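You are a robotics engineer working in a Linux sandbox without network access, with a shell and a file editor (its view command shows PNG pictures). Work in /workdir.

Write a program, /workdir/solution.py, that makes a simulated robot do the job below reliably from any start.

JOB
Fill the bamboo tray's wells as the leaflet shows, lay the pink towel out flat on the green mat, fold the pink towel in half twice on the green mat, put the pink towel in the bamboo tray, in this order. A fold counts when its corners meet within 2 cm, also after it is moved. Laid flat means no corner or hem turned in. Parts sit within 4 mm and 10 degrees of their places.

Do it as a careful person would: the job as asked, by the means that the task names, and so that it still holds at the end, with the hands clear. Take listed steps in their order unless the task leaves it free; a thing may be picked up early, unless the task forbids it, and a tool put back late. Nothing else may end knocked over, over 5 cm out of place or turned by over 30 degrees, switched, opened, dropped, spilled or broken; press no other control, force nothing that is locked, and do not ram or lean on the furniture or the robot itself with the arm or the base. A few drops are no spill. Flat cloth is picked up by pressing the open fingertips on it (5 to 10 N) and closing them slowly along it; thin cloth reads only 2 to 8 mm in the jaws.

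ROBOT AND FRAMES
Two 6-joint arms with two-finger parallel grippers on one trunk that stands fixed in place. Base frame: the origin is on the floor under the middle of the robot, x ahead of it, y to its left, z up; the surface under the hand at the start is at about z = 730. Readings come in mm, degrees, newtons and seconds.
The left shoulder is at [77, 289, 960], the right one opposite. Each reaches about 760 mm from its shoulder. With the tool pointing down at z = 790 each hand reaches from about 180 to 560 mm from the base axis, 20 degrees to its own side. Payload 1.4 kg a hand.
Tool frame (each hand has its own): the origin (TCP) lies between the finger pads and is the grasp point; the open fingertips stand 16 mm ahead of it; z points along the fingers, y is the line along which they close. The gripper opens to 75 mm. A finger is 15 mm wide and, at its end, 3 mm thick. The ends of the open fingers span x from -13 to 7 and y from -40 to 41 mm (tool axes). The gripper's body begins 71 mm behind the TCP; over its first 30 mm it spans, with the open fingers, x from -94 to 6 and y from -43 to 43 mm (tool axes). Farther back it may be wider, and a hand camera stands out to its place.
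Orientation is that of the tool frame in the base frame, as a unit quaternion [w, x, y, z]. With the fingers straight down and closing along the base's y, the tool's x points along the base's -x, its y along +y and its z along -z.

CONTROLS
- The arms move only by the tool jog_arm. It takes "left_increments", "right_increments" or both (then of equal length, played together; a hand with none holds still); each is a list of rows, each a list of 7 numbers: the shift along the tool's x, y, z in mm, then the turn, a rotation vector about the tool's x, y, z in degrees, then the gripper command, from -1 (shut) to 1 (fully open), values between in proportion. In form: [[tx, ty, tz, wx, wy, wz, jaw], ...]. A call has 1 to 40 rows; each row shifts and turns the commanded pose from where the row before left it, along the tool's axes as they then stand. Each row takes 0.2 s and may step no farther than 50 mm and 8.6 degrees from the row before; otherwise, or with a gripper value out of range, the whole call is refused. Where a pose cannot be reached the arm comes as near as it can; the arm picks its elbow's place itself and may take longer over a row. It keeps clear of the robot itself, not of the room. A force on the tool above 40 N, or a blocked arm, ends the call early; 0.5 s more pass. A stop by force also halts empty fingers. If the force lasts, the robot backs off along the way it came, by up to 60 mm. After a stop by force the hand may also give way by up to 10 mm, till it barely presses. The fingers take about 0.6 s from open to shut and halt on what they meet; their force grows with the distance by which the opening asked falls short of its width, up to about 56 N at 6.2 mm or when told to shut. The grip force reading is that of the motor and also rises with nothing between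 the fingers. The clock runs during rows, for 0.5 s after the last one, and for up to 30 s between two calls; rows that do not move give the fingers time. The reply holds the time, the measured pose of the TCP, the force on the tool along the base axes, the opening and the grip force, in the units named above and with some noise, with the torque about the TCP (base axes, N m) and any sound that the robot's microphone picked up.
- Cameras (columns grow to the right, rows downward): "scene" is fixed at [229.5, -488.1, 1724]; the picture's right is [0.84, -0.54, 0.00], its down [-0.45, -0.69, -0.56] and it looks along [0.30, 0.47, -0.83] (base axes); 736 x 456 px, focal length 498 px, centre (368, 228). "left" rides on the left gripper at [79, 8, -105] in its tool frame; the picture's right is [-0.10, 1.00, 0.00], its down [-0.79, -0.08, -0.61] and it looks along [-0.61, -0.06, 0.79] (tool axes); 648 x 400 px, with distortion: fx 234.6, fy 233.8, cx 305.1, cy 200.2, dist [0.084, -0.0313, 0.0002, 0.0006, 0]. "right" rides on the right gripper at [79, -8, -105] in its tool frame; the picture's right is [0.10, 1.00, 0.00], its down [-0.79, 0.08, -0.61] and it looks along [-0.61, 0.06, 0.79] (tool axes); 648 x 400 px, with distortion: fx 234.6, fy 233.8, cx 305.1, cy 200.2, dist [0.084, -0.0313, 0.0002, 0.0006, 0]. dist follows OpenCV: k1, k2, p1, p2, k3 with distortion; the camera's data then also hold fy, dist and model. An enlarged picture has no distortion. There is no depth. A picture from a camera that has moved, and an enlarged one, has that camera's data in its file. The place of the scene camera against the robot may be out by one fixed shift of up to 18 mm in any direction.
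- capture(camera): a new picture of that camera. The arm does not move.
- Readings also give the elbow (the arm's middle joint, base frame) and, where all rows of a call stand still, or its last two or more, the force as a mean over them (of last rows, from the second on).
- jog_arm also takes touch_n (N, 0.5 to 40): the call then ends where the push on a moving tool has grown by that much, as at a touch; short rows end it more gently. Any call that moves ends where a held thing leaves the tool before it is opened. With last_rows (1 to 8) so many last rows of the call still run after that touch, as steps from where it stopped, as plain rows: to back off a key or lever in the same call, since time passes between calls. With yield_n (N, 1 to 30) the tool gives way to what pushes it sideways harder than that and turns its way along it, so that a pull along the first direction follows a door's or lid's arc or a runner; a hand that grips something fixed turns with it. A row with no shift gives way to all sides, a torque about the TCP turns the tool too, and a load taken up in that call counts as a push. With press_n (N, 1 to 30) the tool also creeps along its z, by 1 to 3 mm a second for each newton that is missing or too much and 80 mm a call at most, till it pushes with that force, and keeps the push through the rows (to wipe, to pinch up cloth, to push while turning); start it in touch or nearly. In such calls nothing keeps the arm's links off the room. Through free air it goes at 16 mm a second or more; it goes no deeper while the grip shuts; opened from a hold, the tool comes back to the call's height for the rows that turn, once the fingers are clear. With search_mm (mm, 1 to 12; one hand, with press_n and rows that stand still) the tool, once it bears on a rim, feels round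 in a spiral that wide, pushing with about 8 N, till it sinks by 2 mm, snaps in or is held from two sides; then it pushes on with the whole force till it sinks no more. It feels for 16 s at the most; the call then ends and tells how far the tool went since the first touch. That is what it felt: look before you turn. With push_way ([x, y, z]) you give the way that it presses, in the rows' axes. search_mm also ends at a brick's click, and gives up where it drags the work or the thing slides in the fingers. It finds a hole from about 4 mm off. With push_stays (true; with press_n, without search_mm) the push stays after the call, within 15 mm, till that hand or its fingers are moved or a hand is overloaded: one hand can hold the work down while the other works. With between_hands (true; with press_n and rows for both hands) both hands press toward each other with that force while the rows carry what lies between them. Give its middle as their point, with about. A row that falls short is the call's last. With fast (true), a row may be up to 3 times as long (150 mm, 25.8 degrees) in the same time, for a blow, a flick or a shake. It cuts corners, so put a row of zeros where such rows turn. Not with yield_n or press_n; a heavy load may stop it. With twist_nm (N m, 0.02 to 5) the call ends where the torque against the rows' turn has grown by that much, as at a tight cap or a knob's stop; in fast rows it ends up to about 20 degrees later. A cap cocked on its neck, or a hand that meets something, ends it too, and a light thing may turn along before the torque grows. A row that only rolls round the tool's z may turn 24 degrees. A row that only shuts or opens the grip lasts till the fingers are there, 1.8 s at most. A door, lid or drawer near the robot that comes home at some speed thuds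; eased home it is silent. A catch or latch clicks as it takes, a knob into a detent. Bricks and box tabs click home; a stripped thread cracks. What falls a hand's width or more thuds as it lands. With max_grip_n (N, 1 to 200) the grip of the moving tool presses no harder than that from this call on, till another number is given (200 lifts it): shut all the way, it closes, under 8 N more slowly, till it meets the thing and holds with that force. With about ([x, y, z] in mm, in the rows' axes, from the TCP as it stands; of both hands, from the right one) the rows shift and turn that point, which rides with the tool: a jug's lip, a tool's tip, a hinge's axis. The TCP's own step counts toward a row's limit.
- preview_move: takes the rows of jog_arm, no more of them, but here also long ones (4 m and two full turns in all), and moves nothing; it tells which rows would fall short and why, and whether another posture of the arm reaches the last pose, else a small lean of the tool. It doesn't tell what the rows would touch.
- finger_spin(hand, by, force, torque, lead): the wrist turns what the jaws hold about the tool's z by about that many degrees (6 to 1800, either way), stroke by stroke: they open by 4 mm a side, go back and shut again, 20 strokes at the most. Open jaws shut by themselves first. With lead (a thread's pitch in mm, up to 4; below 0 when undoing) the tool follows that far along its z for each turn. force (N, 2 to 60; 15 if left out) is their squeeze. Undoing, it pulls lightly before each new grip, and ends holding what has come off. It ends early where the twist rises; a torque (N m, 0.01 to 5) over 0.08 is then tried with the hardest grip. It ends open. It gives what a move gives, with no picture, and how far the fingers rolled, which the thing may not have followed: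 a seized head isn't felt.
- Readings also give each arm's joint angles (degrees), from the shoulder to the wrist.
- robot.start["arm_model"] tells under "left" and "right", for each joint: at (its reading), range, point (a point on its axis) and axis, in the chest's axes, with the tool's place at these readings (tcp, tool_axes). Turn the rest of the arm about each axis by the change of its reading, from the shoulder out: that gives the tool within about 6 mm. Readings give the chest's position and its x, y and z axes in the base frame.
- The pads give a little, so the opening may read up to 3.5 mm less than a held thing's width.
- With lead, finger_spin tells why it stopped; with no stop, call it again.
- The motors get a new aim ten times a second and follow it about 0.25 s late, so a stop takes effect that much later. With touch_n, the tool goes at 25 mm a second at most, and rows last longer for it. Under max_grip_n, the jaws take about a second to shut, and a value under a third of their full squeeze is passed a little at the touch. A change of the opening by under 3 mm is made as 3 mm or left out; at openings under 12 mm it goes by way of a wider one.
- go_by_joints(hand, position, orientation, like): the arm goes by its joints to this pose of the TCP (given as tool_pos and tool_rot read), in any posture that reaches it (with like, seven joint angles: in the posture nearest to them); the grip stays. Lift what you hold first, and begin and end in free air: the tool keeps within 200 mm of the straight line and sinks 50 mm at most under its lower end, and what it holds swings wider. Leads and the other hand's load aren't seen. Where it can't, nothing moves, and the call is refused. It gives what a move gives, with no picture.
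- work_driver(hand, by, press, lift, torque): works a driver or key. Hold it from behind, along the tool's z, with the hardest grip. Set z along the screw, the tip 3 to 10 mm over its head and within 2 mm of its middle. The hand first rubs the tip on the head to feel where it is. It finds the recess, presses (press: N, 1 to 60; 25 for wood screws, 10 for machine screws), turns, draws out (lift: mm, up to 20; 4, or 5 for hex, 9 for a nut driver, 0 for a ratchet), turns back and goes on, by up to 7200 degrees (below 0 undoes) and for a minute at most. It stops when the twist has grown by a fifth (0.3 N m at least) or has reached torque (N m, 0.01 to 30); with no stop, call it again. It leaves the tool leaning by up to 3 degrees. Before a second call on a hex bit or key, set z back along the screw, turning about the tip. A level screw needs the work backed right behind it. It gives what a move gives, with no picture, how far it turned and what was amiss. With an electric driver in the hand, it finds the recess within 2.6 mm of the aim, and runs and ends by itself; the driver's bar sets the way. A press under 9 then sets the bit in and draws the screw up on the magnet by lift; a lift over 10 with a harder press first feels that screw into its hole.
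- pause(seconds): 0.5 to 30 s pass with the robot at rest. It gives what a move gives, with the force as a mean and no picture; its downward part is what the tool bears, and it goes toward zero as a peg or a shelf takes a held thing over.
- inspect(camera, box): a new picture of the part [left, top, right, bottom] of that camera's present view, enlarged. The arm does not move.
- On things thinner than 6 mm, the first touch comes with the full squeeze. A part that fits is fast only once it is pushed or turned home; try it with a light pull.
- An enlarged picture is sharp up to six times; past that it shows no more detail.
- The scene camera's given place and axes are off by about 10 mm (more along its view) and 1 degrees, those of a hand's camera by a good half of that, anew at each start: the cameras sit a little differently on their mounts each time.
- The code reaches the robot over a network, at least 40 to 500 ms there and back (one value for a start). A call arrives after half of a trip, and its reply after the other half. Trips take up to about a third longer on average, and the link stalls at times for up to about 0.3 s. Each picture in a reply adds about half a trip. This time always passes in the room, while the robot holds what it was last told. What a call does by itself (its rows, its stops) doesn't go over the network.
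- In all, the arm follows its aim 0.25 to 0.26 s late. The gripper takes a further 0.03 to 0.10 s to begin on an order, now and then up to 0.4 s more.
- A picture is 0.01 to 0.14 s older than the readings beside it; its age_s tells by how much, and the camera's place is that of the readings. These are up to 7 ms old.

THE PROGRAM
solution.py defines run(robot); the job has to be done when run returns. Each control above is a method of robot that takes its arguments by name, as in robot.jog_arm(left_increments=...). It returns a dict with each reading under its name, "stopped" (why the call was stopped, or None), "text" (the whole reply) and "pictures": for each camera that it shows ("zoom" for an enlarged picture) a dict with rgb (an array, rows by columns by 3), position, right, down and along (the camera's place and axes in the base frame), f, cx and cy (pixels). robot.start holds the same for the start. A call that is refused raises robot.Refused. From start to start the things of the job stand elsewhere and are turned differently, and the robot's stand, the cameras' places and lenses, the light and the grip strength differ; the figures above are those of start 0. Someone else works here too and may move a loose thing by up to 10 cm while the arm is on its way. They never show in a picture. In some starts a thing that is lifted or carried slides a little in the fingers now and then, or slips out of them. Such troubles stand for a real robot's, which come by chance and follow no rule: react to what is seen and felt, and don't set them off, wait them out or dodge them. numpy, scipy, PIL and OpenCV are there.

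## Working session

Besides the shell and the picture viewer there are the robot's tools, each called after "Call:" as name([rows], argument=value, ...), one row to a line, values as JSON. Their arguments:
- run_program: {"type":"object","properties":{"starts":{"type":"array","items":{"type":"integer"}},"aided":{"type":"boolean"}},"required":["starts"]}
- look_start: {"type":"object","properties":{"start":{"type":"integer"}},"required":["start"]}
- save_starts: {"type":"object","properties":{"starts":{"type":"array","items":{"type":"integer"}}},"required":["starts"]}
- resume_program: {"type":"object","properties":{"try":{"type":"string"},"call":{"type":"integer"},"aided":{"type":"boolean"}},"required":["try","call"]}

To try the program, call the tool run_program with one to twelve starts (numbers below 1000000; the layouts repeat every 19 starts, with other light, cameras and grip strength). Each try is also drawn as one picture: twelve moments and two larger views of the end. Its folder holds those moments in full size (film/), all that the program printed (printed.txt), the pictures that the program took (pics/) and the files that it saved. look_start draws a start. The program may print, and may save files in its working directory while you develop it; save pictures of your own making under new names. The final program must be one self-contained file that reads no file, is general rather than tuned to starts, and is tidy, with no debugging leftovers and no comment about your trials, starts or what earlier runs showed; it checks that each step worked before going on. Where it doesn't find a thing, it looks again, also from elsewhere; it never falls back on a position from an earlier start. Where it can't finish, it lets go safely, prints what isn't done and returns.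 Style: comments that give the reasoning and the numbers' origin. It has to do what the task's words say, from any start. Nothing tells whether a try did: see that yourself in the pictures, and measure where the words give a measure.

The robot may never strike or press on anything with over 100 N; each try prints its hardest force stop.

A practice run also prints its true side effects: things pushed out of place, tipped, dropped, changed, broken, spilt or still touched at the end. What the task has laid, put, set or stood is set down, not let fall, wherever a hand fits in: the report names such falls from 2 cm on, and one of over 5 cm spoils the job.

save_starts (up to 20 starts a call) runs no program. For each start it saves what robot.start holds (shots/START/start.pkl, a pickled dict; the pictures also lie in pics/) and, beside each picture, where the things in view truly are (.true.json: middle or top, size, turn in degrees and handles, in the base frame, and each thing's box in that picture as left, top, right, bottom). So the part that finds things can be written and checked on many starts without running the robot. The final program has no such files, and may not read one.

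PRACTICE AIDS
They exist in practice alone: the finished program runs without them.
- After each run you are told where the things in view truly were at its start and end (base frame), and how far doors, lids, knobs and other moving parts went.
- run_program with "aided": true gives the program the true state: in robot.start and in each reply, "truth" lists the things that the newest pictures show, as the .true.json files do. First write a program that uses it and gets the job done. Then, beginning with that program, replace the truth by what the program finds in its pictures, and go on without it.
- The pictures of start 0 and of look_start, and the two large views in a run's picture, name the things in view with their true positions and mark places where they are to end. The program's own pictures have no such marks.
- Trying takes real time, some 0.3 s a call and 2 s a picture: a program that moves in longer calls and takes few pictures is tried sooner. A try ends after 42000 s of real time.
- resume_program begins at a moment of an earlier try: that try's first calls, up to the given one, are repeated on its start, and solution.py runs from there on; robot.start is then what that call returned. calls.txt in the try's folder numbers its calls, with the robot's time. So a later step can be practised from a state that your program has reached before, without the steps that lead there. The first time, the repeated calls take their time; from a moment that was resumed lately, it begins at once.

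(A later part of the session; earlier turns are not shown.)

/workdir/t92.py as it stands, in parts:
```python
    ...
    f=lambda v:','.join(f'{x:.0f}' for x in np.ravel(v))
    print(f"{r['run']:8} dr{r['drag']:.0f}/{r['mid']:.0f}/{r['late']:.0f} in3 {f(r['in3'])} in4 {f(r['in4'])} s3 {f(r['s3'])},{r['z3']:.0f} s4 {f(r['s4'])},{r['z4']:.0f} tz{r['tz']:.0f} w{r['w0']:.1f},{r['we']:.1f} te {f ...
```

```bash
cd /workdir; python t92.py 104; echo; python t92.py 095;  echo; python t92.py 101 102; grep -n -A52 "^def fold_across" p6_104.txt | tail -42
```

```text
104_65   dr10/0/-8 in3 35,53 in4 37,48 s3 28,43,10 s4 33,41,3 tz4 w8.5,6.1 te -137,61 L3 -10,-12 L4 -69,-1
104_59   dr11/-0/-11 in3 28,52 in4 38,41 s3 30,34,25 s4 24,28,19 tz5 w8.7,6.7 te -139,51 L3 -1,-14 L4 -16,-10
104_64   dr12/-0/-8 in3 29,54 in4 37,47 s3 29,44,18 s4 32,37,12 tz4 w8.0,6.0 te -138,57 L3 -1,-7 L4 -9,-2
104_59   dr12/0/-3 in3 32,50 in4 37,44 s3 26,41,9 s4 27,41,3 tz5 w9.0,6.7 te -138,55 L3 -12,-20 L4 -22,-15
104_70   dr12/0/-8 in3 31,48 in4 38,44 s3 29,37,16 s4 25,39,11 tz6 w7.8,6.2 te -134,52 L3 3,-9 L4 -13,-12
104_67   dr12/-0/-9 in3 27,49 in4 36,41 s3 27,41,10 s4 31,36,3 tz6 w8.3,6.7 te -141,51 L3 -7,-11 L4 -12,-6
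104_67   dr12/0/-9 in3 28,53 in4 35,42 s3 34,40,13 s4 35,35,5 tz5 w9.9,6.2 te -138,54 L3 -3,-19 L4 -9,-13
104_73   dr12/0/-6 in3 27,56 in4 34,47 s3 32,42,16 s4 36,29,6 tz5 w8.8,6.6 te -139,56 L3 -4,-10 L4 -11,-3
104_75   dr12/-0/-8 in3 24,51 in4 32,49 s3 29,44,17 s4 34,41,3 tz5 w8.7,6.6 te -139,58 L3 -9,-12 L4 -15,-9
104_71   dr13/-0/-8 in3 29,54 in4 33,43 s3 24,46,9 s4 23,42,3 tz6 w7.7,6.5 te -140,51 L3 1,-3 L4 -8,2
104_71   dr13/0/-12 in3 32,56 in4 36,51 s3 29,46,17 s4 32,44,10 tz6 w9.4,7.2 te -140,56 L3 -0,-11 L4 -10,-9
104_73   dr14/0/-9 in3 27,54 in4 35,48 s3 26,45,13 s4 28,44,3 tz4 w8.4,6.4 te -138,57 L3 -1,-13 L4 -8,-11
104_65   dr16/0/-5 in3 27,61 in4 43,20 s3 21,45,7 s4 12,17,2 tz5 w7.6,6.6 te -138,60 L3 11,-15 L4 -3,26
104_69   dr18/0/-6 in3 29,51 in4 32,37 s3 30,40,16 s4 21,38,3 tz5 w8.1,6.8 te -138,58 L3 -2,0 L4 -9,10
104_75   dr20/0/-3 in3 27,53 in4 32,46 s3 24,44,19 s4 18,46,3 tz5 w8.4,7.3 te -129,58 L3 9,-2 L4 -6,5
104_77   dr20/0/-8 in3 25,57 in4 19,31 s3 24,41,32 s4 -3,46,11 tz7 w7.6,6.2 te -131,59 L3 17,7 L4 -2,16

095_26   dr10/0/-9 in3 29,53 in4 36,35 s3 26,45,11 s4 27,29,6 tz3 w6.6,5.9 te -59,61 L3 -1,1 L4 -9,14
095_33   dr10/-0/-8 in3 28,54 in4 32,46 s3 26,50,9 s4 22,46,3 tz7 w8.6,7.2 te -55,60 L3 2,-4 L4 -13,-1
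095_20   dr10/0/-14 in3 27,53 in4 31,42 s3 34,43,7 s4 33,35,3 tz8 w8.5,6.8 te -58,62 L3 -0,-2 L4 -10,5
095_32   dr11/0/-17 in3 28,47 in4 37,34 s3 30,31,13 s4 32,25,3 tz6 w7.0,6.2 te -57,56 L3 -3,-5 L4 -10,6
095_19   dr11/0/-14 in3 32,51 in4 34,46 s3 34,43,7 s4 27,42,3 tz5 w8.9,8.6 te -55,64 L3 3,-3 L4 -11,1
095_36   dr12/0/-15 in3 33,52 in4 34,40 s3 30,44,17 s4 27,33,8 tz4 w8.6,6.8 te -56,63 L3 -6,-11 L4 -14,1
095_23   dr13/-0/-8 in3 25,47 in4 35,45 s3 29,38,27 s4 33,36,11 tz7 w9.9,6.4 te -53,60 L3 -1,-7 L4 -7,-4
095_27   dr14/0/-7 in3 26,54 in4 33,48 s3 27,50,8 s4 27,45,3 tz6 w8.7,8.1 te -57,62 L3 1,2 L4 -11,6
095_21   dr15/-0/-6 in3 25,47 in4 29,41 s3 25,40,5 s4 15,42,7 tz7 w6.4,4.0 te -54,55 L3 -33,-1 L4 -185,-32
095_31   dr18/-0/-5 in3 26,51 in4 31,45 s3 23,45,9 s4 21,43,3 tz7 w9.7,7.9 te -53,60 L3 3,2 L4 -13,3

102_55   dr6/-1/-3 in3 24,61 in4 24,47 s3 26,30,37 s4 11,33,21 tz5 w8.1,7.5 te -48,58 L3 25,-4 L4 3,-8
102_50   dr9/0/-15 in3 34,51 in4 32,33 s3 22,45,14 s4 0,32,10 tz7 w10.4,8.1 te -57,57 L3 -1,1 L4 -15,16
102_48   dr11/-0/-15 in3 33,52 in4 36,43 s3 29,41,11 s4 32,34,8 tz7 w10.3,6.7 te -51,60 L3 -3,-3 L4 -11,4
102_47   dr11/-0/-13 in3 33,52 in4 33,38 s3 41,40,9 s4 32,28,4 tz5 w10.8,10.1 te -56,60 L3 -6,-10 L4 -25,-2
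101_49   dr11/-0/-14 in3 28,52 in4 34,45 s3 31,45,7 s4 32,38,3 tz6 w7.3,6.5 te -64,55 L3 -3,-7 L4 -16,-6
102_54   dr12/0/-16 in3 31,55 in4 34,47 s3 32,38,11 s4 35,34,7 tz7 w8.2,6.5 te -56,62 L3 -10,-6 L4 -19,-0
102_45   dr12/0/-5 in3 32,53 in4 32,43 s3 31,47,13 s4 24,41,3 tz6 w9.0,7.5 te -57,63 L3 -0,-9 L4 -17,-6
102_50   dr12/-0/-6 in3 29,52 in4 34,44 s3 28,41,10 s4 28,38,5 tz6 w10.4,7.0 te -51,56 L3 0,-7 L4 -12,-2
102_55   dr13/-0/-20 in3 28,52 in4 30,46 s3 30,47,13 s4 20,46,3 tz7 w8.8,7.0 te -58,56 L3 -0,-6 L4 -17,-4
102_45   dr13/-0/-6 in3 26,56 in4 29,49 s3 33,46,10 s4 28,44,3 tz6 w8.2,6.5 te -52,64 L3 6,3 L4 -7,4
102_55   dr13/0/-7 in3 29,51 in4 32,43 s3 32,45,10 s4 25,42,3 tz6 w8.1,7.0 te -51,64 L3 7,-3 L4 -10,2
102_47   dr14/0/-7 in3 36,46 in4 38,31 s3 38,35,3 s4 24,21,3 tz6 w8.4,7.6 te -52,53 L3 5,-12 L4 -8,-3
101_40   dr16/1/-10 in3 26,51 in4 35,43 s3 22,44,13 s4 27,38,4 tz5 w8.4,6.7 te -55,50 L3 4,-11 L4 -12,-10
102_53   dr16/0/-9 in3 27,48 in4 32,38 s3 22,43,11 s4 25,35,3 tz6 w9.5,6.7 te -53,54 L3 7,-7 L4 -10,-3
102_54   dr16/0/-9 in3 30,53 in4 29,48 s3 34,47,8 s4 24,48,3 tz9 w8.8,8.5 te -50,64 L3 6,-3 L4 -11,0
101_44   dr17/-3/-15 in3 36,53 in4 33,40 s3 41,42,8 s4 37,34,3 tz6 w11.8,7.6 te -61,64 L3 10,-13 L4 -4,-6
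101_39   dr18/0/-2 in3 32,57 in4 34,51 s3 33,49,9 s4 32,46,3 tz7 w10.0,7.2 te -43,63 L3 26,-3 L4 8,-2
101_40   dr18/-0/-3 in3 34,46 in4 38,37 s3 28,44,4 s4 33,37,3 tz7 w9.5,7.4 te -53,50 L3 22,-9 L4 9,-2
101_38   dr18/-0/-9 in3 34,49 in4 37,40 s3 38,43,4 s4 41,34,3 tz6 w11.6,7.5 te -55,54 L3 9,-14 L4 -1,-6
101_38   dr19/0/-12 in3 36,52 in4 38,42 s3 40,44,8 s4 42,34,3 tz5 w11.7,7.4 te -53,57 L3 10,-20 L4 3,-10
101_47   dr20/0/-16 in3 31,50 in4 31,43 s3 21,44,10 s4 7,45,8 tz6 w8.9,7.8 te -53,54 L3 5,-14 L4 -14,-9
102_53   dr21/0/-5 in3 24,53 in4 27,44 s3 32,18,26 s4 12,43,5 tz7 w8.6,7.6 te -44,58 L3 22,-7 L4 -3,-3
101_49   dr22/-0/-8 in3 32,53 in4 35,46 s3 38,43,3 s4 8,39,3 tz7 w9.3,8.5 te -50,65 L3 10,-7 L4 1,-2
101_46   dr22/-0/-0 in3 31,56 in4 35,46 s3 21,53,6 s4 24,44,3 tz6 w9.8,7.0 te -45,62 L3 21,-9 L4 7,-1
101_43   dr22/-2/-14 in3 33,49 in4 35,38 s3 33,44,7 s4 18,40,3 tz7 w10.8,7.2 te -60,56 L3 9,-13 L4 -9,-7
101_41   dr22/-2/-5 in3 29,52 in4 32,39 s3 31,48,11 s4 23,41,3 tz7 w9.6,7.6 te -48,56 L3 9,-26 L4 -11,-20
102_53   dr22/-1/-1 in3 29,51 in4 33,44 s3 25,35,19 s4 12,43,3 tz7 w8.8,7.6 te -42,66 L3 21,13 L4 2,18
101_46   dr24/-2/-5 in3 29,53 in4 34,48 s3 33,41,3 s4 8,44,3 tz7 w9.1,8.4 te -44,55 L3 -63,-8 L4 -88,7
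102_45   dr25/0/-4 in3 29,54 in4 30,44 s3 25,46,11 s4 10,44,14 tz5 w9.5,7.8 te -39,64 L3 19,-1 L4 -4,3
101_41   dr25/0/-4 in3 27,53 in4 34,48 s3 33,41,18 s4 29,36,5 tz6 w8.4,8.0 te -48,60 L3 18,-4 L4 4,-4
102_48   dr26/0/-1 in3 26,50 in4 31,41 s3 20,44,11 s4 4,41,2 tz7 w8.5,7.2 te -38,61 L3 24,6 L4 4,13
102_50   dr27/-1/-1 in3 27,54 in4 26,41 s3 32,28,25 s4 18,33,8 tz6 w8.7,7.6 te -43,60 L3 26,4 L4 4,11
449-    # The strip is a little bowed, so each end is reckoned from its own hem.
450-    mat, hems = rig.calibration.mat, unit(strip.corners[:, 1] - strip.corners[:, 0])
451-    plan = plan_pinch(rig, "left", inside(strip.corners[0, 0], hems[0], FLAP_INSET), bearing(hems[0]))
452-    if plan.cost == math.inf:
453-        return False
454-    rig.travel({"right": rest_pose("right")})
455-    if not pinch(rig, cloth, plan, FLAP_OPENING, 10, 200, aim):
456-        return True
457-    start, axes = at_height(tip_of(rig, "left"), MAT_Z), rig.pose("left")[1]
458-
459-    def way(corner, hem, *stages):
460-        """Let go, the ridge and the flap beyond it unroll by their length less what has slipped
461-        under the fingertips, and 5 mm away from the open side. The farther the hand leans over, the
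462-        less the two layers part in doing so; 55 degrees is all that the gripper's body allows."""
463-        goal = inside(corner, hem, 11.5 - FLAP_INSET - FLAP_OPENING / 2) - 4 * hem
464-        return [(start + part * (goal - start) + z * Z, leaning(attitude(bearing(heading)), np.cross(heading, Z), lean))
465-                for part, z, lean in stages for heading in [(1 - part) * -axes[:, 0] + part * hem]]
466-
467-    # The pinch drags the strip by 10 to 16 mm, so its left end is measured again on the way, while
468-    # the crease still rolls. Once the flap lies on the strip, a pull on it moves the whole packet.
469-    expected = strip.corners[1, 0] + start - plan.point - 15 * strip.along
470-    over = way(expected, hems[1], (0.2, 88, 16), (0.45, 110, 38), (0.72, 86, 55))
471-    back = [(start + 12 * strip.along + 35 * Z, axes), (start - 5 * strip.along + 15 * Z, axes)]
472-    # Two layers read 6 mm or more in the jaws, and one 4 mm; then the end is put back.
473-    if bring(rig, {"left": back[:1]}, 70) and rig.width["left"] > 5:
474-        if not bring(rig, {"left": over}, 100, rest=2):
475-            return True
476-        corner, hem = corner_seen(rig.look("left"), mat, expected, strip.along, hems[1])
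477-        dev_end(rig, strip, expected, corner, wrap(bearing(hem) - bearing(hems[1])))  # DEV
478-        # So it is if the strip has come farther than that. The ridge then runs right across it, and in
479-        # unrolling would part the flap's corners by over 2 cm.
480-        if rig.width["left"] > 5 and (strip.corners[1, 0] - corner) @ strip.along < 17.5:
481-            down = way(corner, hem, (0.9, 52, 55), (0.99, 36, 55), (1, 23, 55))
482-            if bring(rig, {"left": down[:2]}, 100, rest=1) and bring(rig, {"left": down[2:]}, 40, rest=1):
483-                note("W", rig.width["left"], tip_of(rig, "left") - down[2][0])  # DEV
484-                let_go(rig, ["left"])
485-                dev_look(rig, "unrolled", strip.along)  # DEV
486-            return True
487-        back = over[-2::-1] + back
488-    note("BACK", rig.width["left"])  # DEV
489-    carry(rig, {"left": back}, 90)
490-    return True
```

```bash
cd /workdir; cat > t93.py <<'E'
from t92 import *
import cv2
im=np.full((700,1400,3),255,np.uint8)
for k,(key) in enumerate(('in3','in4')):
  for r in rows:
    a,x=r[key]; c=(0,160,0) if r['drag']<15.5 else (0,0,255) if r['drag']>19.5 else (0,190,230)
    p=(int(700*k+(x-28)*18),int(700-(a-18)*27))
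    cv2.putText(im,f"{r['drag']:.0f}",p,0,0.45,c,2 if r['run'][:3]=='106' else 1)
  for x in range(30,66,5): cv2.putText(im,str(x),(int(700*k+(x-28)*18),690),0,0.5,(0,0,0),1)
  for a in range(20,44,5): cv2.putText(im,str(a),(700*k,int(700-(a-18)*27)),0,0.5,(0,0,0),1)
cv2.imwrite('v/a.png',im)
E
python t93.py
```

```text
(no output)
```

View /workdir/v/a.png

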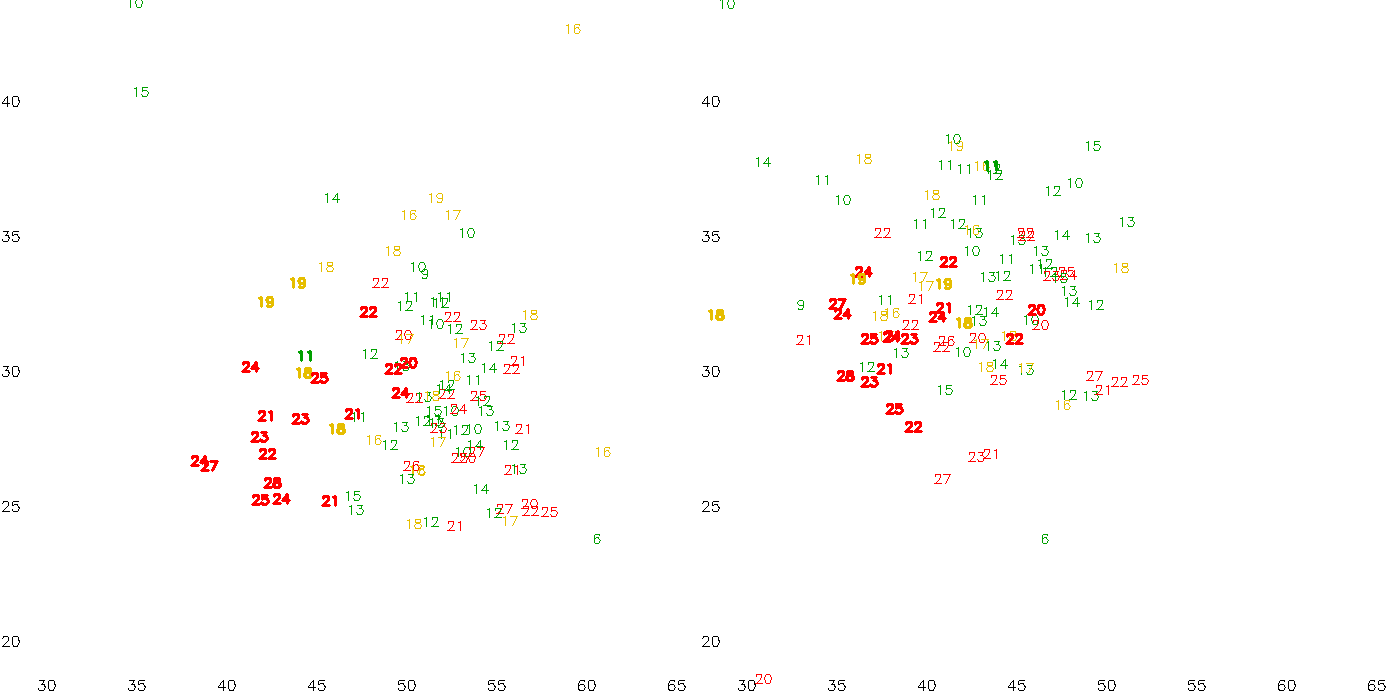

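```bash
cd /workdir && wc -l p*.py
```

```text
     7 p0_doc.py
   144 p1_base.py
   492 p2_see.py
   402 p3_move.py
   515 p4_parts.py
   264 p5_towel.py
   674 p6_cloth.py
    28 p9_run.py
    14 ps.py
  2540 total
```

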